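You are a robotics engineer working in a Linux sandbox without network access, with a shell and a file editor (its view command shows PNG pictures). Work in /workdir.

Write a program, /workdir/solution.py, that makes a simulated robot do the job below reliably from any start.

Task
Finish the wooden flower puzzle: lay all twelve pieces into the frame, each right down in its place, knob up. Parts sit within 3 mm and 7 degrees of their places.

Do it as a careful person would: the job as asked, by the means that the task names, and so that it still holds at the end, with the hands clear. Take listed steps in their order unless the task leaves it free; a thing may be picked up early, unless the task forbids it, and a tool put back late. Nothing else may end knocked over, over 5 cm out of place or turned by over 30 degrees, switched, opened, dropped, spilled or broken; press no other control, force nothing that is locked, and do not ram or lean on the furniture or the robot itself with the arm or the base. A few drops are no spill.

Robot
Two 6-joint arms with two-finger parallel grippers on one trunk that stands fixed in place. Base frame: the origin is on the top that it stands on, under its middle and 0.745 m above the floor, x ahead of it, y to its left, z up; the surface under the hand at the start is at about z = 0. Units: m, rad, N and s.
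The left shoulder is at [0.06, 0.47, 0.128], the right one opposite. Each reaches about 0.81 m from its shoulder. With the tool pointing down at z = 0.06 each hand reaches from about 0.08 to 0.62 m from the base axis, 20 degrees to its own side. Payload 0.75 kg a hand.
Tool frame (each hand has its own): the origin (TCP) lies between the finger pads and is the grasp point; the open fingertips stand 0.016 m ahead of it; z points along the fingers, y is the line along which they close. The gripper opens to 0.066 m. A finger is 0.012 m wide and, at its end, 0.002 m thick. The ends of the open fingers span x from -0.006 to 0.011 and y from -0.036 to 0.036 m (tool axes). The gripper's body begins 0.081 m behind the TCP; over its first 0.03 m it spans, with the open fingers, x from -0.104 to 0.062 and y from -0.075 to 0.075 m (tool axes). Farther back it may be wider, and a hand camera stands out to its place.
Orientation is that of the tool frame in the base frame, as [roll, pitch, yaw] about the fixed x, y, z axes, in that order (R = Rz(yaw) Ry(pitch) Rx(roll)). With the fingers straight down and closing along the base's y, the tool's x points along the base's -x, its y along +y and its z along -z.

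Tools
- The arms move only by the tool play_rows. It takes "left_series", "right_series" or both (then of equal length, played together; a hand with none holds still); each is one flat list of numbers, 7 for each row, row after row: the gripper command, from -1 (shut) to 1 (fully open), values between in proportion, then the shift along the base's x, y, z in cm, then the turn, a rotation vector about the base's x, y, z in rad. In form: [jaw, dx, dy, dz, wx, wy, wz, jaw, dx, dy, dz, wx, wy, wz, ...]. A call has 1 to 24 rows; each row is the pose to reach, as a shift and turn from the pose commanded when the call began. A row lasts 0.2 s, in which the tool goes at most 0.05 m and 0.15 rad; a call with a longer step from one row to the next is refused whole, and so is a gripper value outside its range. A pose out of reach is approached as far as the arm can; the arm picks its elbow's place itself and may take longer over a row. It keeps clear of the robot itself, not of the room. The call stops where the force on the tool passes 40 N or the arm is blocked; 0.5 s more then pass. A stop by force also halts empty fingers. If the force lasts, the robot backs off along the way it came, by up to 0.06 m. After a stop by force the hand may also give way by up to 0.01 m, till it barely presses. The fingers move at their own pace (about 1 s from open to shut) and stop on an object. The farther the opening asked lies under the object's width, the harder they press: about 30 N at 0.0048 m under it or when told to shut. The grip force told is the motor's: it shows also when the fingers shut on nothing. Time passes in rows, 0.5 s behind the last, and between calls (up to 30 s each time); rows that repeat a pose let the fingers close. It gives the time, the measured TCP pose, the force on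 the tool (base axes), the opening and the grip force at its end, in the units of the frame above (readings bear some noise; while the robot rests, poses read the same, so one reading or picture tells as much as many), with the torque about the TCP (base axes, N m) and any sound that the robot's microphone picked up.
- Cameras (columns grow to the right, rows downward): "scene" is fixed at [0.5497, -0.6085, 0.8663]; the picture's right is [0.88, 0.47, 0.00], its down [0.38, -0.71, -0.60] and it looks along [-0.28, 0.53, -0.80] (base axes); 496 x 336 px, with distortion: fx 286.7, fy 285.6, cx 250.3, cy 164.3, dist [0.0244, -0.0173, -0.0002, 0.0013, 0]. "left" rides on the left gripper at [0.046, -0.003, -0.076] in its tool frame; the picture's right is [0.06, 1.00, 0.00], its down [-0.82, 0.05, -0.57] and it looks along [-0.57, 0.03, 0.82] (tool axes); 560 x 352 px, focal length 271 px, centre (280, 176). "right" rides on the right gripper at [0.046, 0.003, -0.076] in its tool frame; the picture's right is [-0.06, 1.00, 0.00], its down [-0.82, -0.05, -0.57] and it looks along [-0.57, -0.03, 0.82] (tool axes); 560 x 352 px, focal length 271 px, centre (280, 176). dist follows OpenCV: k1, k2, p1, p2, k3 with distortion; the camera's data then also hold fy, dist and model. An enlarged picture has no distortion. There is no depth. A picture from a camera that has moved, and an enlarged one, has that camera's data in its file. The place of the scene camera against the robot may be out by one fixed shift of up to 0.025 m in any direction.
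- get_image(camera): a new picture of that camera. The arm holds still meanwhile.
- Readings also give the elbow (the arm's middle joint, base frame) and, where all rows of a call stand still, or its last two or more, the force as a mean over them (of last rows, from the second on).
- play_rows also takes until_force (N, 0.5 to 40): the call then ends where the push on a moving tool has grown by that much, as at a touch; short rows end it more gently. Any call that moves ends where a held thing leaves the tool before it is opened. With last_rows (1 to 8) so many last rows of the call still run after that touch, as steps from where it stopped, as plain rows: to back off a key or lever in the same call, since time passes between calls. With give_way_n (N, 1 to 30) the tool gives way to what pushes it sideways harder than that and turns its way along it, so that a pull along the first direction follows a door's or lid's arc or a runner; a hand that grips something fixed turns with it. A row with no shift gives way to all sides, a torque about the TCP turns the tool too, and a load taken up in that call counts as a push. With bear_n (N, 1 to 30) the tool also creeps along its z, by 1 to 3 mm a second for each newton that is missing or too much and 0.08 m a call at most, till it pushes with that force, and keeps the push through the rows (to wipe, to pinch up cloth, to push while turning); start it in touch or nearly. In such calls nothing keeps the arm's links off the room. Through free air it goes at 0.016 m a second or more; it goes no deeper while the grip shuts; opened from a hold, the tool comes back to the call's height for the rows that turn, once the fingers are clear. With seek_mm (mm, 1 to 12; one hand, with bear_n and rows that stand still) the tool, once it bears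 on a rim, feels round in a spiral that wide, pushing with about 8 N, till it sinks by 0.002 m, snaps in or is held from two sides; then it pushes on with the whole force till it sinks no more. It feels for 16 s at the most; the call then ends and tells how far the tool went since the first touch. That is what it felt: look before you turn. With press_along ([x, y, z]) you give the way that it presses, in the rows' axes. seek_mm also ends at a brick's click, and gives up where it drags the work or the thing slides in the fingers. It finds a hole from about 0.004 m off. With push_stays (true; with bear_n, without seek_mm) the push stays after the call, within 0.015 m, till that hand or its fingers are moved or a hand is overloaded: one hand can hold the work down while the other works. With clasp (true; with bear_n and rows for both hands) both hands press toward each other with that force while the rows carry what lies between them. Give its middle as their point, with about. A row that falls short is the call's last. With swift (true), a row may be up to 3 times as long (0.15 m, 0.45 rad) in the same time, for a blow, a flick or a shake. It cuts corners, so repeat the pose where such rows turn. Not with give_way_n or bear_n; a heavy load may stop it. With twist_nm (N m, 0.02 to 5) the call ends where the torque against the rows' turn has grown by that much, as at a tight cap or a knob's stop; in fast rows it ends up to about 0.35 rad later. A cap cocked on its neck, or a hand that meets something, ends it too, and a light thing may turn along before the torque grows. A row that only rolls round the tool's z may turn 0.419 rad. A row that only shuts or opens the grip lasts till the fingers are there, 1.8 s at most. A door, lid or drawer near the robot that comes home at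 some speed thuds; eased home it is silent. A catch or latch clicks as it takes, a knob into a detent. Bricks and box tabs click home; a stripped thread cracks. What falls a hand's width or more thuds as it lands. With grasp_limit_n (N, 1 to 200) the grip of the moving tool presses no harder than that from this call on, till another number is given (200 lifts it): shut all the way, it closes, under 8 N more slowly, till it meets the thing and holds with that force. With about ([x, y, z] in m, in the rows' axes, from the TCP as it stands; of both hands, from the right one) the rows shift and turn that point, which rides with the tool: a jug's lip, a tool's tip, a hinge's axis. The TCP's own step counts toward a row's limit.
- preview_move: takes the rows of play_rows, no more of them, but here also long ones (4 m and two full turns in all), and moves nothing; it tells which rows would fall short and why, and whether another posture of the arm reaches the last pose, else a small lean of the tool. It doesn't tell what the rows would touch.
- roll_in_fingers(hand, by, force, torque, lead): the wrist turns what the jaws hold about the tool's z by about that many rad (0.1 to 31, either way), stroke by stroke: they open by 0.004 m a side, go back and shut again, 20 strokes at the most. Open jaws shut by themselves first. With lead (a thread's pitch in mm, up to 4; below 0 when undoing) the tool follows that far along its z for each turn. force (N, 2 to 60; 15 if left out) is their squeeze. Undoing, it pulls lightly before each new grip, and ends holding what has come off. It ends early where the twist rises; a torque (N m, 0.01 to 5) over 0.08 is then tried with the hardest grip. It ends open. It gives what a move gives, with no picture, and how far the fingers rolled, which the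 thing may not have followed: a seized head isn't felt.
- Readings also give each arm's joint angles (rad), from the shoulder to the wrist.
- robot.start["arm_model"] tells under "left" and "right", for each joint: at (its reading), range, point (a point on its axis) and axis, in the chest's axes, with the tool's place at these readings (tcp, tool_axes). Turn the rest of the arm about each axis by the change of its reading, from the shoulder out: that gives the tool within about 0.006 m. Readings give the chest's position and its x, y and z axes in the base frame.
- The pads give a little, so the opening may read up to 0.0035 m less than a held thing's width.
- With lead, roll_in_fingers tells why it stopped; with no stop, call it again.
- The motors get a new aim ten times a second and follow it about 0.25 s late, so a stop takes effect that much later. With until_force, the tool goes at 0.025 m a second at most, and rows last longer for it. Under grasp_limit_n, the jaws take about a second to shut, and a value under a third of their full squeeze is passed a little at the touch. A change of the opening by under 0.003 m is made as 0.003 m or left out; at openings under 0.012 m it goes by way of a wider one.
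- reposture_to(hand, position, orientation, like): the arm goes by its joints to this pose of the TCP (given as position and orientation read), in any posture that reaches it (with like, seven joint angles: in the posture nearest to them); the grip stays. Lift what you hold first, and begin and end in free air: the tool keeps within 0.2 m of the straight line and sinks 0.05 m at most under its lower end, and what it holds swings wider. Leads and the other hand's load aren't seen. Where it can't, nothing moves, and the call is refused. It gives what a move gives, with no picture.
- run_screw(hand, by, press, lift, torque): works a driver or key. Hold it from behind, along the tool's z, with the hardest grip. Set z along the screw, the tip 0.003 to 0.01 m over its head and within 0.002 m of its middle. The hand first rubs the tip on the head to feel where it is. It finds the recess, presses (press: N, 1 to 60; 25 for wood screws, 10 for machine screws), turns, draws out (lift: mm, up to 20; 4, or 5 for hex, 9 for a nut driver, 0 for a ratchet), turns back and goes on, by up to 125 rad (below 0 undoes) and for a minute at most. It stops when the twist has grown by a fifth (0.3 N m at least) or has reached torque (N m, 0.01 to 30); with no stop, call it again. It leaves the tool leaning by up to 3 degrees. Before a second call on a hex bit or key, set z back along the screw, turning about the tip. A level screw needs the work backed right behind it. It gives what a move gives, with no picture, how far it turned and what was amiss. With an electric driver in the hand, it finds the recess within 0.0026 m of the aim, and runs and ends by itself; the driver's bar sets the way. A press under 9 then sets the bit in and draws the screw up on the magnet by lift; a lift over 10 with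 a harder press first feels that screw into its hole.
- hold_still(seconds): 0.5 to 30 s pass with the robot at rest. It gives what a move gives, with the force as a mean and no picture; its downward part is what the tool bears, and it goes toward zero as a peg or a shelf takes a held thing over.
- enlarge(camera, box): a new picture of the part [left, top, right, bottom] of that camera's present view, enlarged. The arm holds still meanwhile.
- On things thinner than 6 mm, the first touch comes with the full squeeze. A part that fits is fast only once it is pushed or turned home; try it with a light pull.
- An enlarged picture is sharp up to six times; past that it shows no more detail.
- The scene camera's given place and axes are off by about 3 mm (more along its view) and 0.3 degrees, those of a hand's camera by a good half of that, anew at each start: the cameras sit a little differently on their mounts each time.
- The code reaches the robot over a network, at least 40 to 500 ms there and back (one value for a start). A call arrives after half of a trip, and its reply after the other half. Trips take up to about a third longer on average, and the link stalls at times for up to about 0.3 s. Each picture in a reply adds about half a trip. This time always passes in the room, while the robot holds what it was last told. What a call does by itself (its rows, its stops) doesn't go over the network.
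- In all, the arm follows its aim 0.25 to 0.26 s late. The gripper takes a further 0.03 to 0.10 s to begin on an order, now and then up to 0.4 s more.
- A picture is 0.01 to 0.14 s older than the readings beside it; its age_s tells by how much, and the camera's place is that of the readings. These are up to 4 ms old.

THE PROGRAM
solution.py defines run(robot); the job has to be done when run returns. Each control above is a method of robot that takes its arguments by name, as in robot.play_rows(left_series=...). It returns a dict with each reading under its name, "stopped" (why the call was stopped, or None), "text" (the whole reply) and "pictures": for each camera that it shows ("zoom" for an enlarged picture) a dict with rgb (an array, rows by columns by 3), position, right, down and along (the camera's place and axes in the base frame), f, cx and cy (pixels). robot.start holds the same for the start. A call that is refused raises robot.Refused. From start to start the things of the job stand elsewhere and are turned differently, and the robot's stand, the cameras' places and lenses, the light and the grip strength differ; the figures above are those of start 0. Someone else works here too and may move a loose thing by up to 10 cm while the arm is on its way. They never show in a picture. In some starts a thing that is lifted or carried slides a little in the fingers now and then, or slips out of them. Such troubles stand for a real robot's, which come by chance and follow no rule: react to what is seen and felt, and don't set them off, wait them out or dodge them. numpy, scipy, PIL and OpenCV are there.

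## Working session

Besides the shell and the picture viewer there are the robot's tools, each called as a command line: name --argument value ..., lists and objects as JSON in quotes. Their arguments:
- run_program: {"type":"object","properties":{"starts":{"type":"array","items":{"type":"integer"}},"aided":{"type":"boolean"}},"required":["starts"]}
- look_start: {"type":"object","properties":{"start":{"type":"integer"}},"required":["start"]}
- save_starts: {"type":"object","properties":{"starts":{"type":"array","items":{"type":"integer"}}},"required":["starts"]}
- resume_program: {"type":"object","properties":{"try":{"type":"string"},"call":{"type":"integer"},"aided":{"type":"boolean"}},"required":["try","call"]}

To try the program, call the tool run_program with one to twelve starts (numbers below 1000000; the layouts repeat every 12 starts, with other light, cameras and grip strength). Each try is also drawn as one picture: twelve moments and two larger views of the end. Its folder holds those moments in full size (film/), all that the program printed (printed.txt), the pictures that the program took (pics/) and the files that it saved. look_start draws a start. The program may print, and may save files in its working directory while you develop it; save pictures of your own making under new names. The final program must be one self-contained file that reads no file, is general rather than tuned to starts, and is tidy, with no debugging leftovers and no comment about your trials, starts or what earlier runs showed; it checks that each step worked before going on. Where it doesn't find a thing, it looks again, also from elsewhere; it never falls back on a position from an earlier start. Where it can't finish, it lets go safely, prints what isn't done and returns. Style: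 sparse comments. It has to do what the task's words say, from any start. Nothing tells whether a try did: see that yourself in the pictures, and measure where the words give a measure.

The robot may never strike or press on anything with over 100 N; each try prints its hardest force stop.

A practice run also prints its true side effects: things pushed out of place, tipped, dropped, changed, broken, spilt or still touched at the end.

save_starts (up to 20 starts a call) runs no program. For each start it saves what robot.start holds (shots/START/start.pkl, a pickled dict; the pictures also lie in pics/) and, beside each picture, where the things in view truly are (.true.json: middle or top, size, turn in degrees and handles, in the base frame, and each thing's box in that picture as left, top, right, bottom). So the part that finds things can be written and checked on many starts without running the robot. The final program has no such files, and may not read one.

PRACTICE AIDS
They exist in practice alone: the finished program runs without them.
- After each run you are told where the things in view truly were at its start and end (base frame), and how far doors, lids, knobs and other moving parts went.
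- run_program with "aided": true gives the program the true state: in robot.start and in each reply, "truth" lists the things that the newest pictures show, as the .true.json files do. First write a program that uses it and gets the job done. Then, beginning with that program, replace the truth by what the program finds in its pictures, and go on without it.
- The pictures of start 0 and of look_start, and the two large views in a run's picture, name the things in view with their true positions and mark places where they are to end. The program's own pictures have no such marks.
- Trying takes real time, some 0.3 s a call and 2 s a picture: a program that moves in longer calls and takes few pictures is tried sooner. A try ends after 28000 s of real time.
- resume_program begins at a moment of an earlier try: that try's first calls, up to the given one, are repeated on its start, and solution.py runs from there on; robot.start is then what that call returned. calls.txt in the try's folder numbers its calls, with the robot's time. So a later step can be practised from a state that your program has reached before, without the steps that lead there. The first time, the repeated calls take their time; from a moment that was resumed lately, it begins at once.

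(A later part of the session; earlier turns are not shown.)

```bash
cd /workdir; cat src/c_*.py src/d_*.py
```

```text
# ---------------------------------------------------------------- fitting edge models to pictures


class Edges:
    """Edge samples. Going along its normal, each has a colour step at `first` and another at `second`.
    The second step of a wall shows only when the wall faces the camera. A `plain` one has even paint before it,
    and its second step counts only while the two blur into one."""

    FIELDS = ('first', 'second', 'normal', 'tangent', 'before', 'between', 'after', 'wall', 'plain', 'weight')

    def __init__(self, first, second, normal, before, between, after, wall=False, plain=False, weight=1.0, tangent=None):
        count = len(first)
        self.first, self.second = first, second
        self.normal = normal if normal.shape[1] == 3 else lift(normal)
        self.tangent = np.cross((0, 0, 1), self.normal) if tangent is None else np.broadcast_to(tangent, (count, 3))
        self.before, self.between, self.after = (np.broadcast_to(c, (count, 3)) for c in (before, between, after))
        self.wall, self.plain, self.weight = (np.broadcast_to(v, count) for v in (wall, plain, weight))

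    @staticmethod
    def join(parts):
        return Edges(**{name: np.concatenate([getattr(p, name) for p in parts]) for name in Edges.FIELDS})

    def only(self, keep):
        return Edges(**{name: getattr(self, name)[keep] for name in Edges.FIELDS})

    def moved(self, T):
        out = self.only(slice(None))
        out.first, out.second = apply(T, self.first), apply(T, self.second)
        out.normal, out.tangent = self.normal @ T[:3, :3].T, self.tangent @ T[:3, :3].T
        return out


def stroke(points, normals, width, ground, ink):
    return Edges(lift(points - width / 2 * normals), lift(points + width / 2 * normals), normals, ground, ink, ground)


def frame_edges():
    points, normals = walk(FRAME_OUTLINE, 5)
    parts = [Edges(lift(points), lift(points, -FRAME_HEIGHT), normals, print_colour(points), WALL, TABLE, True, weight=0.0)]
    for recess in RECESSES:
        points, normals = walk(recess, 3)
        parts.append(Edges(lift(points), lift(points, -RECESS_DEPTH), -normals, print_colour(points), WALL, FLOOR, True))
    x = np.arange(-138, 139, 3.0)
    points, normals = np.c_[x, wave(x)], unit(np.c_[wave(x - 0.5) - wave(x + 0.5), np.ones(len(x))])
    clear = np.all([depth_in(recess, points) < -3 for recess in RECESSES], 0)
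    parts.append(Edges(lift(points), lift(points), normals, PINK, CREAM, CREAM).only(clear))
    for stem in STEMS:
        points, normals = walk(np.array(stem), 3, False, 2)
        parts.append(stroke(points, normals, 2.1, print_colour(points), INK))
    for x, y, a, b in CLOUDS:
        ring = polar(1.0, np.linspace(0, 360, int(1.5 * a), endpoint=False))
        points = ring * (a, b) + (x, y)
        clear = np.all([np.hypot(*((points - c[:2]) / np.add(c[2:], 1.5)).T) > 1 for c in CLOUDS if c[0] != x], 0)
        ground = print_colour(points)
        parts.append(Edges(lift(points), lift(points), unit(ring / (a, b)), CLOUD, ground, ground).only(clear))
    return Edges.join(parts)


FRAME_EDGES = frame_edges()
FINGER_BLADE = np.array([(8.3, 0, 16.6), (8.3, 2.2, 16.6), (-2.3, 0, 16.6), (-2.3, 2.2, 16.6), (19, 0, -28), (-16, 0, -60),
                         (19, 70, -28), (-16, 70, -60)], float)


class View:
    """A picture, with the camera's pose in the world and the part of it that the fingers leave free."""

    def __init__(self, picture, camera, mount, opening):
        self.rgb, self.f = picture['rgb'], picture['f']
        self.centre = np.array([picture['cx'], picture['cy']]) - 0.5
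        self.camera, self.zoom = camera, picture['f'] / 271
        self.log = np.log(self.rgb.astype('f4') + 20)
        self.blurs = {}
        self.free = cv2.dilate((self.rgb.min(2) < 248).astype('u1'), np.ones((9, 9), 'u1'))
        self.free[[0, 1, -2, -1]] = self.free[:, [0, 1, -2, -1]] = 0
        for side in (-1, 1):
            self.hide(self.free, apply(inv(mount), (FINGER_BLADE + (0, opening / 2, 0)) * (1, side, 1)), 3 * self.zoom)

    def but(self, **changes):
        other = copy.copy(self)
        vars(other).update(changes)
        return other

    def pixels(self, points):
        return self.f * points[..., :2] / np.maximum(points[..., 2:], 3) + self.centre

    def hide(self, mask, points, margin):
        hull = cv2.convexHull(np.clip(self.pixels(points), -2e4, 2e4).round().astype('i4'))
        cv2.fillConvexPoly(mask, hull, 0)
        cv2.polylines(mask, [hull], True, 0, int(2 * margin + 1))

    def blurred(self, sigma):
        if sigma not in self.blurs:
            self.blurs[sigma] = cv2.GaussianBlur(self.log, (0, 0), sigma)
        return self.blurs[sigma]

    def on_plane(self, pixels, z):
        rays = lift((np.atleast_2d(pixels) - self.centre) / self.f, 1.0) @ self.camera[:3, :3].T
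        return self.camera[:3, 3] + rays * (z - self.camera[2, 3]) / np.minimum(rays[:, 2:], -0.05)

    def sees(self, points):
        points = apply(inv(self.camera), points)
        return (points[:, 2] > 20) & (sample(self.free, self.pixels(points)[None], True)[0] > 0)


def sample(image, pixels, nearest=False):
    pixels = np.ascontiguousarray(pixels, 'f4')
    return cv2.remap(image, pixels, None, cv2.INTER_NEAREST if nearest else cv2.INTER_LINEAR, borderMode=cv2.BORDER_REPLICATE)


def responses(view, edges, T, reach, sigma):
    """How well the picture shows each visible edge sample at each offset along its normal. T is in camera axes."""
    X = apply(T, edges.first)
    at = view.pixels(X)
    seen = np.flatnonzero((X[:, 2] > 20) & (sample(view.free, at[None], True)[0] > 0))
    if len(seen) < 6:
        return None
    X, at, R = X[seen], at[seen], T[:3, :3].T
    along = unit(view.pixels(X + 0.1 * edges.tangent[seen] @ R) - at)
    across = outward(along)
    across *= np.sign(((view.pixels(X + 0.1 * edges.normal[seen] @ R) - at) * across).sum(1, keepdims=True))
    gap = ((view.pixels(apply(T, edges.second[seen])) - at) * across).sum(1)
    hidden = (edges.wall[seen] & (gap <= 0))[:, None]
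    gap = np.maximum(gap, 0)
    step1 = np.where(hidden, edges.after[seen], edges.between[seen]) - edges.before[seen]
    step2 = np.where(hidden | (edges.plain[seen] & (gap > 3))[:, None], 0, edges.after[seen] - edges.between[seen])
    step2 = step2 * edges.weight[seen, None]
    spacing = 0.6 * sigma
    count, lead = int(np.ceil(reach / spacing)) + 2, int(2.4 * view.f / X[:, 2].mean() / spacing)
    lead *= bool(lead > 6 and edges.plain.any())
    offsets = np.arange(-count - lead, count + 1) * spacing
    image, aside, slopes = view.blurred(sigma), 1.2 * sigma * along[:, None], []
    for step, shift in ((step1, 0 * gap), (step2, gap)):
        where = at[:, None] + (offsets + shift[:, None])[..., None] * across[:, None]
        profile = np.einsum('ndc,nc->nd', sample(image, where - aside) + sample(image, where + aside), step)
        slopes.append(1.2 * (profile[:, 2:] - profile[:, :-2]))
    response, offsets = (slopes[0] + slopes[1])[:, lead:], offsets[lead + 1:-1]
    if lead:
        response -= edges.plain[seen, None] * sliding_window_view(np.abs(slopes[0][:, :-7]), lead - 6, 1).max(2)
    overlap = np.exp(-0.35 * (gap / sigma) ** 2)
    size = np.sqrt(np.maximum((step1 ** 2 + step2 ** 2 + 2 * overlap[:, None] * step1 * step2).sum(1), 0.02))
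    response *= sample(view.free, at[:, None] + offsets[:, None] * across[:, None], True)
    return seen, X, across, offsets, response / (size * (0.5 * size + 0.05))[:, None]


def nearest_peaks(offsets, response, reach):
    inner = response[:, 1:-1]
    quality = np.tanh(inner) * ((inner > response[:, :-2]) & (inner >= response[:, 2:]))
    best = np.argmax(quality / (1 + (offsets[1:-1] / reach) ** 2), 1)
    rows = np.arange(len(best))
    a, b, c = (response[rows, best + k] for k in range(3))
    between = np.clip(0.5 * (a - c) / np.minimum(a - 2 * b + c, -1e-9), -1, 1)
    return offsets[best + 1] + (offsets[1] - offsets[0]) * between, np.clip(quality[rows, best], 0, 1)


class Fit:
    """A pose, the share of the visible edge samples that agree with it, and their number."""

    def __init__(self, T, score=0.0, count=0):
        self.T, self.score, self.count = T, score, count


def best_of(fits):
    return max(fits, key=lambda f: f.score, default=Fit(None))


def seen_from(edges, T):
    """A model may depend on where the camera is. T is its pose in camera axes."""
    return edges(inv(T)[:3, 3]) if callable(edges) else edges


def matches(view, edges, T, reach, sigma):
    """For each visible edge sample: how it moves with the pose, how far off its edge is, and how clear that is."""
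    T = inv(view.camera) @ T
    model = seen_from(edges, T)
    found = responses(view, model, T, reach, sigma)
    if found is None:
        return np.zeros((0, 6)), [], []
    seen, X, across, offsets, response = found
    pull = np.c_[across, -(across * X[:, :2]).sum(1) / X[:, 2]] * view.f / X[:, 2:] @ T[:3, :3]
    return (np.c_[pull, np.cross(model.first[seen], pull)], *nearest_peaks(offsets, response, reach))


def fit(views, edges, guess, stages, spread, prior=None):
    """Moves a model onto the edges in some pictures. Stages are (reach, blur) in pixels; spread is how far the pose
    may lie from the prior, in the model's own axes."""
    T, prior, stiffness = guess, guess if prior is None else prior, np.diag(1 / np.square(spread))
    for reach, sigma in stages:
        J, offset, quality = map(np.concatenate, zip(*(matches(view, edges, T, reach, sigma) for view in views)))
        if not len(J):
            return Fit(guess)
        home, x = stiffness @ twist(inv(T) @ prior), np.zeros(6)
        for tolerance in np.geomspace(0.7 * reach, max(0.4, 0.12 * reach), 6):
            weight = (quality / (1 + ((offset - J @ x) / tolerance) ** 2) / (0.5 * sigma)) ** 2
            x = np.linalg.solve(J.T @ (J * weight[:, None]) + stiffness, J.T @ (weight * offset) + home)
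        T = T @ pose(x[:3], x[3:])
    agree = quality * np.exp(-((offset - J @ x) / sigma) ** 2)
    return Fit(T, agree.mean(), len(agree))


def narrowing(reach):
    """Stages of a fit that starts this many pixels off."""
    return [(r, max(0.8, round(r / 5, 1))) for r in (reach, 0.7 * reach, 0.5 * reach, 0.35 * reach) if r > 3] + [(3, 0.8), (2, 0.8)]


def slide(view, edges, guesses, reach, sigma):
    """Shifts each guess across the picture to where most of its edges fit; returns these poses, best first."""
    steps = np.arange(-reach, reach + 1e-6, 0.7 * sigma)
    shifts = np.stack(np.meshgrid(steps, steps), -1).reshape(-1, 2)
    out = []
    for guess in guesses:
        T = inv(view.camera) @ guess
        found = responses(view, seen_from(edges, T), T, 1.42 * reach, sigma)
        if found is not None:
            seen, X, across, offsets, response = found
            index = np.rint((across @ shifts.T - offsets[0]) / (offsets[1] - offsets[0])).astype(int)
            scores = np.take_along_axis(np.clip(np.tanh(response), 0, 1), index, 1).sum(0) / (len(seen) + 10)
            middle = X.mean(0)
            target = middle + np.r_[shifts[scores.argmax()] * middle[2] / view.f, 0]
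            out.append((scores.max(), view.camera @ pose(turn=np.cross(unit(middle), unit(target))) @ T))
    return [T for _, T in sorted(out, key=lambda item: -item[0])]


# ---------------------------------------------------------------- finding the frame


def refit_frame(view, edges, guess, reach=36, turn=0.14):
    """Fits the frame with the camera's pose in doubt. The reach is in pixels."""
    about = [view.camera @ pose(turn=(0, 0, a)) @ inv(view.camera) @ guess for a in np.arange(-turn, turn + 1e-6, 0.035)]
    stages = [(16, 2.5), (12, 2.0), (8, 1.5), (5, 1.0), (3, 0.8), (2, 0.8)]
    return best_of(fit([view], edges, T, stages, (50, 50, 50, 0.3, 0.3, 0.3)) for T in slide(view, edges, about, reach, 2.5)[:3])


def find_frame(view, edges):
    """Searches the whole picture for the frame by its pink band."""
    cell, half = 4.0, 45
    x, y = np.meshgrid(np.arange(-100, 800, cell), np.arange(-500, 500, cell))
    ground = np.c_[x.ravel(), y.ravel(), np.full(x.size, FRAME_HEIGHT)]
    pixels = view.pixels(apply(inv(view.camera), ground)).reshape(*x.shape, 2)
    r, g, b = cv2.split(sample(view.blurred(1.0), pixels))
    pink = np.where((r + b - 2 * g > 0.13) & (b - g > 0.03), 1.0, -1.0).astype('f4') * sample(view.free, pixels, True)
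    local = np.stack(np.meshgrid(*[np.arange(-half, half + 1) * cell] * 2), -1).reshape(-1, 2)
    inside = depth_in(FRAME_OUTLINE, local)
    band = (inside > 0) & (local[:, 1] < wave(local[:, 0])) & np.all([depth_in(p, local) < 0 for p in RECESSES], 0)
    template = np.where(band, 1.0, np.where(inside > -12, -0.1, 0)).reshape(2 * half + 1, -1).astype('f4')
    found = []
    for degrees in range(0, 360, 6):
        turned = cv2.warpAffine(template, cv2.getRotationMatrix2D((half, half), -degrees, 1), template.shape)
        scores = cv2.filter2D(pink + 0.6 * np.abs(pink), -1, turned, borderType=cv2.BORDER_CONSTANT)
        k = scores.argmax()
        found.append((scores.max(), flat(*ground[k, :2], np.radians(degrees), FRAME_HEIGHT)))
    found.sort(key=lambda item: -item[0])
    guesses = []
    for score, T in found:
        if score > max(60, 0.7 * found[0][0]) and all(abs(wrap(yaw_of(T) - yaw_of(G))) > 0.3 for G in guesses):
            guesses.append(T)
    return best_of(refit_frame(view, edges, T, 24 * view.zoom) for T in guesses[:4])


# ---------------------------------------------------------------- finding the pieces


@cache
def face_edges(kind, sunk):
    """The print on a piece. Round a sunk piece, the gap widens the dark line."""
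    paint = PAINT[kind.paint]
    points, normals = walk(kind.line, 1.5 + kind.radius / 60, margin=0.6)
    half = LINE_WIDTH / 2 * normals
    outer = points + half + 0.3 * sunk * normals
    parts = [Edges(lift(points - half), lift(outer), normals, paint, LINE, AROUND, plain=sunk, weight=1 - sunk / 2)]
    parts += [stroke(*walk(mark, 3, False), LINE_WIDTH, paint, LINE) for mark in kind.marks]
    for dot in kind.dots:
        normals = unit(np.array([dot, outward(dot)]))
        parts.append(stroke(np.array([dot, dot]), normals, 2.2, paint, LINE))
    return Edges.join(parts)


def behind_knob(points, eye, margin=0.7):
    """Which points the knob hides from the eye, in the piece's axes."""
    rays = eye - points
    top = np.clip((KNOB_HEIGHT - points[:, 2]) / np.maximum(rays[:, 2], 1), 0, 1)
    s = np.clip(-(points[:, :2] * rays[:, :2]).sum(1) / np.maximum((rays[:, :2] ** 2).sum(1), 1e-9), 0, top)
    return np.linalg.norm(points[:, :2] + s[:, None] * rays[:, :2], axis=1) < KNOB_RADIUS + margin


def knob_edges(kind, eye):
    """The silhouette of the knob's head against the paint."""
    away, round_top = np.degrees(np.arctan2(-eye[1], -eye[0])), np.linspace(-90, 90, 13)
    far, near = polar(1.0, away + round_top), polar(1.0, away + np.linspace(105, 255, 6))
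    steep = np.arctan2(np.hypot(*eye[:2]), eye[2]) * np.cos(np.radians(round_top))[:, None]
    top = np.c_[far * (KNOB_RADIUS - KNOB_ROUNDING * (1 - np.cos(steep))), KNOB_HEIGHT - KNOB_ROUNDING * (1 - np.sin(steep))]
    rim = np.r_[top, lift(near * KNOB_RADIUS, KNOB_NECK)]
    sides = np.array([(*far[k] * KNOB_RADIUS, z) for k in (0, -1) for z in (10, 13, 16)])
    paint = PAINT[kind.paint]
    return Edges.join([Edges(rim, rim, np.r_[far, near], KNOB, paint, paint),
                       Edges(sides, sides, unit(sides[:, :2]), KNOB, paint, paint, tangent=(0, 0, 1))])


@cache
def piece_edges(kind, sunk=False, knob=True):
    face = face_edges(kind, sunk)

    def model(eye):
        visible = face.only(~behind_knob(face.first, eye))
        return Edges.join([visible, knob_edges(kind, eye)]) if knob else visible
    return model


TINT = {'green': np.array([-1.0, 1.3, -0.3]), 'yellow': np.array([0.2, 0.6, -0.8]), 'orange': np.array([1.0, -0.3, -0.7]),
        'brown': np.array([1.0, -1.0, -0.3])}


def scan(view, kind, point, reach):
    """Level poses near a point at which the kind's printed lines fit the picture, best first."""
    reach, half = int(reach), int(reach + kind.radius + 3)
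    x, y = np.meshgrid(*[np.arange(-half, half + 1.0)] * 2)
    X = apply(inv(view.camera), point + np.stack([x, y, 0 * x], -1))
    where = view.pixels(X)
    patch = sample(view.blurred(max(0.3, round(0.6 * view.f / X[half, half, 2], 1))), where)
    free = cv2.erode(sample(view.free, where, True), np.ones((3, 3), 'u1'))
    light, tint = patch[..., :2].mean(2), cv2.GaussianBlur(patch @ TINT[kind.paint].astype('f4'), (0, 0), 1.0)
    xx, xy, yy = (cv2.Sobel(light, -1, *order) / 4 for order in ((2, 0), (1, 1), (0, 2)))
    dx, dy = (cv2.Sobel(tint, -1, *order) / 8 for order in ((1, 0), (0, 1)))
    c, s = polar(1.0, np.arange(16) * 22.5).T[..., None, None].astype('f4')
    ridge = np.tanh(np.maximum(c * c * xx + 2 * c * s * xy + s * s * yy, 0) / 0.15)
    border = np.tanh(np.maximum(-c * dx - s * dy, 0) / 0.06)
    windows = sliding_window_view(np.r_[0.5 * (ridge + border), ridge] * free, (2 * reach + 1,) * 2, (1, 2))
    parts = [walk(kind.line, kind.radius / 12)] + [walk(mark, kind.radius / 12, False) for mark in kind.marks]
    points, normals = (np.concatenate(p) for p in zip(*parts))
    layer, facing = 16 * (np.arange(len(points)) >= len(parts[0][0])), np.arctan2(normals[:, 1], normals[:, 0])
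    found = []
    for yaw in np.arange(0, 2 * np.pi / kind.symmetry, 1.8 / kind.radius):
        u, v = np.rint(put(flat(0, 0, yaw), points)).astype(int).T + half - reach
        scores = windows[layer + np.rint((facing + yaw) * 8 / np.pi).astype(int) % 16, v, u].mean(0)
        row, column = np.unravel_index(scores.argmax(), scores.shape)
        found.append((scores.max(), flat(point[0] + column - reach, point[1] + row - reach, yaw, point[2])))
    return sorted(found, key=lambda item: -item[0])


def fit_piece(view, kind, guess, sunk, reach=3.0, spread=(6, 6, 4, 0.2, 0.2, 0.2)):
    """Fits the face, then the knob too, from several tilts. The reach is in mm."""
    scale, whole = view.f / apply(inv(view.camera), guess[:3, 3])[2], piece_edges(kind, sunk)
    face = fit([view], piece_edges(kind, sunk, knob=False), guess, narrowing(reach * scale), spread)
    best = fit([view], whole, face.T, narrowing(2 * scale), spread, prior=guess)
    for tip in polar(0.28, np.arange(0, 360, 60)):
        if 0.2 < best.score < 0.55:
            start = levelled(face.T, face.T[2, 3]) @ pose(turn=(*tip, 0))
            best = best_of([best, fit([view], whole, start, narrowing(reach * scale), spread)])
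    return best


def fit_in_recess(view, kind, guess):
    """Fits a piece that may lie flat in its recess or lean on the rim."""
    scale, whole = view.f / apply(inv(view.camera), guess[:3, 3])[2], piece_edges(kind, True)
    leaning = [guess @ pose((0, 0, 2.7), (*tip, 0)) for tip in polar(0.14, np.arange(0, 360, 60))]
    starts = slide(view, whole, [guess, raised(guess, 6)] + leaning, 5 * scale, max(0.8, round(0.3 * scale, 1)))
    return best_of(fit([view], whole, T, narrowing(2 * scale), (6, 6, 4, 0.2, 0.2, 0.2)) for T in starts[:3])


def search_piece(view, kind, point, sunk, reach=14.0, tries=3):
    """The best fit of a kind at any turn, with its knob near a point."""
    found, starts = scan(view, kind, point, reach), []
    for score, T in found:
        apart = all(abs(wrap(yaw_of(T) - yaw_of(S), 2 * np.pi / kind.symmetry)) * kind.radius > 7 for S in starts)
        if apart and score > max(0.12, 0.8 * found[0][0]) and len(starts) < tries:
            starts.append(T)
    return best_of(fit_piece(view, kind, T, sunk) for T in starts)


def paint_spots(view):
    """Where patches of the pieces' paints, of about their size, lie on the table."""
    r, g, b = cv2.split(view.blurred(1.0))
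    around = cv2.medianBlur(np.ascontiguousarray(view.rgb[..., 1]), 41)
    masks = {'green': (g - r > 0.07) & (g - b > 0.15),
             'yellow': (g - b - 1.2 * (r - g) > 0.32) & (g - r < 0.05),
             'orange': (r - g > 0.15) & (r - b > 0.62) & (g - b < 3.2 * (r - g)),
             'brown': (r - g > 0.19) & (g - b > 0.1) & (r - b < 0.85) & (g < np.log(around + 20.0) - 0.12)}
    for paint, mask in masks.items():
        mask = cv2.morphologyEx(mask * view.free, cv2.MORPH_OPEN, np.ones((3, 3), 'u1'))
        mask = cv2.morphologyEx(mask, cv2.MORPH_CLOSE, np.ones((7, 7), 'u1'))
        for contour in cv2.findContours(mask, cv2.RETR_EXTERNAL, cv2.CHAIN_APPROX_NONE)[0]:
            ground = view.on_plane(contour[:, 0], BOARD_HEIGHT + THICKNESS)
            shape = cv2.moments(ground[:, :2].astype('f4'))
            if 200 < shape['m00'] < 4500:
                yield paint, np.array([shape['m10'] / shape['m00'], shape['m01'] / shape['m00'], ground[0, 2]])
```

```bash
cd /workdir; cat src/e_*.py src/f_*.py
```

```text
# ---------------------------------------------------------------- the arms

JOINTS = [0, 1, 3, 4, 5, 6]
FRICTION = np.array([4, 13, 9, 3, 4.5, 3.5]) * 1e-3
OPEN = 66.0
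DOWN = pose(turn=(0, np.pi, 0))


def hand_pose(point, yaw, lean=0.0):
    """The tool pointing down at a point; its camera looks along yaw, and a lean tips the fingers that way too."""
    return pose(point, (0, 0, yaw)) @ pose(turn=(0, -lean, 0)) @ DOWN


def camera_pose(picture):
    T = np.eye(4)
    T[:3, :3] = Rotation.from_matrix(np.array([picture[k] for k in ('right', 'down', 'along')]).T).as_matrix()
    T[:3, 3] = 1000 * np.array(picture['position'])
    return T


def angle_about(axis, u, v):
    return np.arctan2(axis @ np.cross(u, v), u @ v - (u @ axis) * (v @ axis))


class Arm:
    """Poses are true ones: the joints stand `offset` from their readings, and the readings trail the command by
    `sag` plus friction."""

    def __init__(self, robot, side):
        self.robot, self.side = robot, side
        self.sign = 1 if side == 'left' else -1
        model = robot.start['arm_model'][side]
        chest = pose(1000 * np.array(robot.start['chest position']))
        self.at, self.limits = np.array(model['at'])[JOINTS], np.array(model['range'])[JOINTS]
        self.points = apply(chest, 1000 * np.array(model['point'])[JOINTS])
        self.axes = unit(np.array(model['axis'])[JOINTS])
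        self.home = chest @ pose(1000 * np.array(model['tcp']), Rotation.from_matrix(np.array(model['tool_axes']).T).as_rotvec())
        self.offset, self.sag = np.zeros(6), np.zeros(6)
        self.read(robot.start)
        self.command, self.jaw = self.q.copy(), OPEN
        self.first_picture = robot.start['pictures'][side]
        self.read_mount = inv(self.fk(self.q)) @ camera_pose(self.first_picture)
        self.mount, self.sightings = self.read_mount, []

    def fk(self, q, jacobian=False):
        T, axes, points = np.eye(4), [], []
        for axis, point, angle in zip(self.axes, self.points, q - self.at):
            axes.append(T[:3, :3] @ axis)
            points.append(T[:3, :3] @ point + T[:3, 3])
            link = pose(turn=axis * angle)
            link[:3, 3] = point - link[:3, :3] @ point
            T = T @ link
        T = T @ self.home
        return (T, np.r_[np.cross(axes, T[:3, 3] - np.array(points)).T, np.transpose(axes)]) if jacobian else T

    def polish(self, T, q, rounds=2):
        for _ in range(rounds):
            now, J = self.fk(q, True)
            q = q + np.linalg.solve(J, difference(T, now))
        return q

    def ik(self, T):
        """Joint angles with the elbow up and the wrist bent down, or None."""
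        shoulder, elbow, wrist = self.points[[1, 2, 4]]
        axes, G = self.axes, T @ inv(self.home)
        target = apply(G, wrist) - shoulder
        upper, fore = elbow - shoulder, wrist - elbow
        cosine = (target @ target - upper @ upper - fore @ fore) / (2 * np.linalg.norm(upper) * np.linalg.norm(fore))
        if abs(cosine) > 0.995:
            return None
        d = np.zeros(6)
        d[2] = np.arccos(cosine) - angle_about(axes[2], upper, fore)
        d[0] = angle_about(axes[0], wrist - shoulder, target)
        R = pose(turn=axes[0] * d[0])[:3, :3]
        bend = pose(turn=axes[2] * d[2])[:3, :3]
        d[1] = angle_about(axes[1], upper + bend @ fore, R.T @ target)
        rest = (R @ pose(turn=axes[1] * d[1])[:3, :3] @ bend).T @ G[:3, :3]
        d[3] = angle_about(axes[3], axes[5], rest @ axes[5])
        rest = pose(turn=-axes[3] * d[3])[:3, :3] @ rest
        d[4] = angle_about(axes[4], axes[5], rest @ axes[5])
        rest = pose(turn=-axes[4] * d[4])[:3, :3] @ rest
        d[5] = angle_about(axes[5], axes[4], rest @ axes[4])
        return self.polish(T, wrap(self.at + d), 1)

    def joints_for(self, T, margin=0.03):
        """The readings at which the tool is truly at T, or None if that is out of reach."""
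        q = self.ik(T)
        if q is None:
            return None
        q = q - self.offset
        q[5] = wrap(q[5])
        within = np.all((q > self.limits[:, 0] + margin) & (q < self.limits[:, 1] - margin))
        return q if within and 0.4 + margin < q[2] < 2.75 and abs(q[3]) < 1.3 and q[4] > 0.3 else None

    def read(self, reply):
        T = pose(1000 * np.array(reply[self.side + '_position']),
                 Rotation.from_euler('xyz', reply[self.side + '_orientation']).as_rotvec())
        self.q = self.polish(T, np.array(reply[self.side + '_joint angles'])[JOINTS])
        self.opening = 1000 * reply[self.side + '_gripper_width']
        self.upward_force = reply[self.side + '_wrist_force'][2]

    @property
    def tool(self):
        return self.fk(self.q + self.offset)

    def bearing(self, T):
        x, y = T[:2, 3] - self.points[1, :2]
        return np.arctan2(y, x)

    def play(self, commands):
        """Plays joint commands as rows."""
        for first in range(0, len(commands), 20):
            rows, start = [], self.fk(self.command)
            for q in commands[first:first + 20]:
                step = difference(self.fk(q), start)
                rows += [2 * self.jaw / OPEN - 1, *(step[:3] / 10), *step[3:]]
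            try:
                reply = self.robot.play_rows(**{self.side + '_series': [float(v) for v in rows]})
            except self.robot.Refused as refusal:
                raise Setback(f'a move was refused: {refusal}')
            self.read(reply)
            self.command = np.array(q)
            if reply['stopped'] or 'out of reach' in reply['text']:
                self.command = self.q + self.sag
                raise Setback(f'a move was cut short: {reply["stopped"] or "out of reach"}')

    def drive(self, path):
        """Follows a path of readings, leading each moving joint by its friction."""
        before, commands = self.q, []
        for a, b in zip([before] + path, path):
            heading = np.sign(b - a) * (np.abs(b - a) > 1e-3)
            commands.append(b + self.sag + heading * FRICTION)
        self.play(self.bridged(commands))
        lag = self.command - self.q
        moved = (np.abs(self.q - before) > 0.004) & (heading != 0)
        self.sag = np.where(moved, 0.3 * self.sag + 0.7 * (lag - heading * FRICTION), self.sag)
        self.sag = np.clip(self.sag, lag - 1.3 * FRICTION, lag + 1.3 * FRICTION)

    def bridged(self, commands):
        out, last = [], self.command
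        for q in commands:
            step = difference(self.fk(q), self.fk(last))
            count = int(max(np.linalg.norm(step[:3]) / 46, np.linalg.norm(step[3:]) / 0.14)) + 1
            out += [last + (q - last) * k / count for k in range(1, count + 1)]
            last = q
        return out

    def line(self, start, end, pace=35.0):
        """Readings along a straight line of the tool, which turns as the joints do."""
        A, B = self.fk(start), self.fk(end)
        turning = sum(np.linalg.norm(rotvec(self.fk(start + (end - start) * (k + 0.25)) @ inv(self.fk(start + (end - start) * k))))
                      for k in np.arange(0, 1, 0.25))
        count = int(max(np.linalg.norm(B[:3, 3] - A[:3, 3]) / pace, turning / 0.13)) + 1
        path = []
        for k in np.arange(1, count + 1) / count:
            q = start + (end - start) * k
            T = self.fk(q)
            T[:3, 3] = A[:3, 3] + (B[:3, 3] - A[:3, 3]) * k
            straight = self.polish(T, q, 3)
            path.append(straight if np.abs(straight - q).max() < 0.8 and 0.35 < straight[2] < 2.8 else q)
        return path

    def move(self, *poses, pace=35.0):
        path = [self.q]
        for T in poses:
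            q = self.joints_for(T, 0.0)
            if q is None:
                raise Setback('a pose is out of reach')
            path += self.line(path[-1], q, pace)
        self.drive(path[1:] + path[-1:])

    def rise(self, height):
        for share in (1.0, 0.6, 0.3):
            if self.joints_for(raised(self.tool, share * height), 0.0) is not None:
                return self.move(raised(self.tool, share * height), pace=12)

    def settle(self, T, within):
        """Corrects the pose by the readings."""
        for _ in range(4):
            error, q = difference(T, self.tool), self.joints_for(T, 0.0)
            if q is not None and (np.linalg.norm(error[:3]) > within or np.linalg.norm(error[3:]) > 0.015 * within):
                self.drive(self.line(self.q, q))

    def nudge(self, shift, turn=(0, 0, 0)):
        """Adds a small shift and turn to the command."""
        self.play(self.bridged([self.command + np.linalg.solve(self.fk(self.command, True)[1], np.r_[shift, turn])]))

    def swivel(self, shifts):
        """Takes the tool through small shifts in x, y and yaw, by the wrist alone."""
        wrist = self.fk(self.command, True)[1][[0, 1, 5], 3:]
        self.play(self.bridged([self.command + np.r_[0, 0, 0, np.linalg.solve(wrist, shift)] for shift in shifts]))

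    def grip(self, opening):
        self.jaw = opening
        self.play([self.command])

    @property
    def holds_knob(self):
        return self.jaw == 0 and 7 < self.opening < 15

    def look(self, box=None):
        reply = self.robot.get_image(camera=self.side) if box is None else self.robot.enlarge(camera=self.side, box=box)
        picture = reply['pictures'][self.side if box is None else 'zoom']
        self.q = self.polish(camera_pose(picture) @ inv(self.read_mount), self.q)
        return View(picture, self.tool @ self.mount, self.mount, self.opening)

    def sight(self):
        """The camera's whole field from here, without a picture."""
        return View(self.first_picture, self.tool @ self.mount, self.mount, self.opening)


def calibrate(arms, frame):
    """Fits joint offsets, camera mounts and the frame's place to the arms' sightings of it.
    Returns that place and the largest misfit."""
    def misfit(x):
        where, errors = flat(*x[24:], FRAME_HEIGHT), []
        for arm, own in zip(arms, x[:24].reshape(2, 12)):
            to_tool = inv(arm.read_mount @ pose(own[6:9], own[9:]))
            errors += [difference(where @ camera @ to_tool, arm.fk(q + own[:6])) for q, camera in arm.sightings]
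        return np.r_[(np.array(errors) / [0.4, 0.4, 0.4, 0.002, 0.002, 0.002]).ravel(), (x - start) / spread]

    start = np.r_[np.zeros(24), frame[:2, 3], yaw_of(frame)]
    spread = np.r_[[0.03, 0.01, 0.01, 0.06, 0.04, 0.08, 1.5, 1.5, 1.5, 0.003, 0.003, 0.003] * 2, 50, 50, 0.3]
    solved = least_squares(misfit, start, x_scale=spread, loss='soft_l1')
    for arm, own in zip(arms, solved.x[:24].reshape(2, 12)):
        arm.offset, arm.mount = own[:6], arm.read_mount @ pose(own[6:9], own[9:])
    return flat(*solved.x[24:], FRAME_HEIGHT), 0.4 * np.abs(solved.fun[:-len(start)]).max()


# ---------------------------------------------------------------- what lies where


class Piece:
    """A loose piece; trust says how well it was seen."""

    def __init__(self, kind, T, trust):
        self.kind, self.T, self.trust = kind, T, trust


class Slot:
    """A place in the frame. `filled` is the pose, in frame axes, of the piece seated in it."""

    def __init__(self, kind, place):
        self.kind, self.place, self.filled, self.checked, self.tried = kind, place, None, False, []

    def misfit(self, T):
        """How far a piece at T, in frame axes, is from lying right down in this place. Under 1 it does."""
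        off = inv(self.place) @ T
        turned, heights = wrap(yaw_of(off), 2 * np.pi / self.kind.symmetry), apply(off, lift(self.kind.outline))[:, 2]
        return max(np.hypot(*off[:2, 3]) / 2.4, abs(turned) / 0.09, np.abs(heights).max() / 2.2)


def knob_points(margin=0.0):
    ring = polar(KNOB_RADIUS + margin, np.arange(0, 360, 45))
    return np.r_[lift(ring), lift(ring, KNOB_HEIGHT)]


def body_points(kind, margin=0.0):
    outline = shrunk(kind.outline, -margin)
    return np.r_[lift(outline), lift(outline, -THICKNESS)]


def border(kind, T, step=2.0):
    """Points along the outline of a piece at T."""
    return put(T, np.r_[kind.outline, walk(kind.outline, step)[0]])


def trust_in(kind, found):
    """A fit's score, less for a piece that shows only in part."""
    whole = len(piece_edges(kind)(np.array([0, 0, 300.0])).first)
    return found.score * min(1.0, 0.15 + found.count / whole)


def identify(view, paint, point, sunk, reach=0.0):
    """The kind of that paint that fits best near a point, and its fit."""
    fits = [(kind, search_piece(view, kind, point, sunk, max(reach, 0.6 * kind.radius), 2)) for kind in KINDS if kind.paint == paint]
    return max(fits, key=lambda item: trust_in(*item))


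def box_round(view, points):
    """A box for enlarge that takes in these points, at most sixfold."""
    pixels = np.clip(view.pixels(apply(inv(view.camera), points)), 0, (560, 352))
    low, high = pixels.min(0), pixels.max(0)
    half = np.array([280, 176]) * np.clip(((high - low) / (560, 352)).max(), 1 / 6, 1)
    middle = np.clip((low + high) / 2, half, (560, 352) - half)
    return [int(v) for v in np.r_[middle - half, middle + half].round()]


def box_round_piece(view, kind, T):
    return box_round(view, apply(T, np.r_[body_points(kind, 5), knob_points()]))


class Scene:
    def __init__(self):
        self.frame, self.loose, self.dismissed = None, [], []
        self.slots = [Slot(kind, place) for kind in KINDS for place in kind.places]

    def filled(self):
        return [slot for slot in self.slots if slot.filled is not None]

    def unchecked(self):
        return [slot for slot in self.filled() if not slot.checked]

    def empty(self, kind=None):
        return [slot for slot in self.slots if slot.filled is None and kind in (None, slot.kind)]

    def neighbours(self, slot):
        flower = (PETAL, MIDDLE)
        return [other for other in self.filled()
                if other is not slot and slot.kind in flower and other.kind in flower and distance(other.place, slot.place) < 40]

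    def doubt_neighbours(self, T):
        for slot in self.filled():
            slot.checked &= distance(self.frame @ slot.filled, T) > 45

    def over_frame(self, T):
        return depth_in(FRAME_OUTLINE, apply(inv(self.frame), [T[:3, 3]]))[0] > 0

    def on_frame(self):
        return [piece for piece in self.loose if self.over_frame(piece.T)]

    def move_frame(self, T):
        for piece in self.on_frame():
            piece.T = T @ inv(self.frame) @ piece.T
        self.frame = T

    def edges(self):
        """The frame's edges that still show, and the lines on the pieces in it."""
        keep = np.ones(len(FRAME_EDGES.first), bool)
        for slot in self.filled():
            keep &= depth_in(put(slot.filled, slot.kind.outline), FRAME_EDGES.first) < -2.5
        return Edges.join([FRAME_EDGES.only(keep)] + [face_edges(s.kind, True).moved(s.filled) for s in self.filled()])

    def masked(self, view, frame, held=None, but=None):
        """The view without the knobs in the frame, the loose pieces on it and the held one."""
        free, to_camera = view.free.copy(), inv(view.camera)
        for slot in self.filled():
            if slot is not but:
                view.hide(free, apply(to_camera @ frame @ slot.filled, knob_points(1)), 0)
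        for piece in self.on_frame() + [held] * (held is not None):
            for points in (body_points(piece.kind, 1), knob_points(1)):
                view.hide(free, apply(to_camera @ piece.T, points), 0)
        return view.but(free=free)

    def track(self, views, held=None):
        """Updates the frame's pose, as these views from one spot have it. False if it isn't near where it was."""
        view, edges, guesses = views[0], self.edges(), [self.frame]
        if len(views) == 1:
            farther = refit_frame(self.masked(view, self.frame, held), edges, self.frame, 44).T
            guesses += [] if farther is None else [levelled(farther, FRAME_HEIGHT)]
        stages, spread = narrowing(3 * view.f / (view.camera[2, 3] - FRAME_HEIGHT)), (3, 3, 2, 0.006, 0.006, 0.01)
        found = best_of(fit([self.masked(v, T, held) for v in views], edges, T, stages, spread, levelled(T, FRAME_HEIGHT))
                        for T in guesses)
        note('track', len(views), round(found.score, 2), found.count, difference(found.T, self.frame) * K)
        if found.count < 40 or found.score < 0.3 + 4 / found.count:
            return False
        self.move_frame(found.T)
        return True

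    def is_seated(self, kind, T):
        """Whether a sighting is that of a piece in a filled slot."""
        return any(distance(self.frame @ s.filled, T) < (5 if s.kind is kind else 8) for s in self.filled())

    def record(self, kind, T, trust):
        """Adds a sighting of a loose piece, in place of weaker ones at that spot."""
        if self.is_seated(kind, T):
            return
        trust *= 0.7 ** sum(distance(other, T) < 30 for other in self.dismissed)
        rivals = [p for p in self.loose if distance(p.T, T) < (40 if p.kind is kind is STALK else 22)]
        if trust > 0.3 and all(p.trust < trust for p in rivals):
            self.loose = [p for p in self.loose if p not in rivals] + [Piece(kind, T, trust)]

    def spot_pieces(self, view):
        for paint, point in paint_spots(view):
            if not (-50 < point[0] < 700 and abs(point[1]) < 750 and np.linalg.norm(point - view.camera[:3, 3]) < 520):
                continue
            sunk = self.over_frame(pose(point))
            if sunk:
                point = view.on_plane(view.pixels(apply(inv(view.camera), point)), FRAME_HEIGHT + 4)[0]
            if all(distance(pose(point), self.frame @ s.filled) > 0.5 * s.kind.radius for s in self.filled()):
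                kind, found = identify(view, paint, point, sunk)
                if found.T is not None:
                    self.record(kind, found.T, trust_in(kind, found))

    def leads(self, kind):
        """The best sightings of a kind, as many as there are places left for it."""
        return sorted((p for p in self.loose if p.kind is kind), key=lambda p: -p.trust)[:len(self.empty(kind))]

    def aim(self, slot):
        """The pose over a slot with the most room all round, and that room."""
        points = border(slot.kind, np.eye(4))
        recess = RECESSES[min(KINDS.index(slot.kind), len(RECESSES) - 1)]
        others = [put(other.filled, other.kind.outline) for other in self.neighbours(slot)]

        def shifted(x):
            return slot.place @ flat(x[0], x[1], x[2] / slot.kind.radius)

        def room(x):
            at = put(shifted(x), points)
            return min([depth_in(recess, at).min()] + [-depth_in(other, at).max() for other in others])

        best = minimize(lambda x: 0.15 * np.linalg.norm(x * (1, 1, 2)) - min(room(x), 1.1), np.zeros(3), method='Nelder-Mead',
                        options={'initial_simplex': np.r_[np.zeros((1, 3)), -0.5 * np.eye(3)], 'xatol': 0.03, 'fatol': 0.01})
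        return shifted(best.x), room(best.x)

    def intruder(self, slot):
        """The neighbour that reaches farthest into a slot."""
        return max(self.neighbours(slot), key=lambda s: depth_in(put(s.filled, s.kind.outline), border(slot.kind, slot.place)).max())

    def covering(self, piece, slot):
        """Another loose piece that lies over a slot."""
        outline = put(self.frame @ slot.place, slot.kind.outline)
        others = [p for kind in KINDS for p in self.leads(kind) if p is not piece and p.trust > 0.45]
        return next((p for p in others if depth_in(outline, border(p.kind, p.T)).max() > 0.3), None)

    def seat(self, slot, T):
        slot.filled, slot.checked = levelled(T, slot.place[2, 3]), True
        outline = put(self.frame @ T, slot.kind.outline)
        self.loose = [p for p in self.loose if p.trust == 1 or depth_in(outline, [p.T[:2, 3]])[0] < 0]

    def unseat(self, slot):
        T, slot.filled, slot.checked = self.frame @ slot.filled, None, False
        self.loose.append(Piece(slot.kind, T, 1.0))

    def obstacles(self, but=None):
        """Knobs and the frame's rim, as points (x, y, z, radius)."""
        knobs = [p.T for p in self.loose if p is not but and p.trust > 0.45] + [self.frame @ s.filled for s in self.filled()]
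        rim = apply(self.frame, lift(walk(FRAME_OUTLINE, 8)[0]))
        return np.array([(*apply(T, (0, 0, KNOB_HEIGHT)), KNOB_RADIUS) for T in knobs] + [(*p, 0) for p in rim])
```

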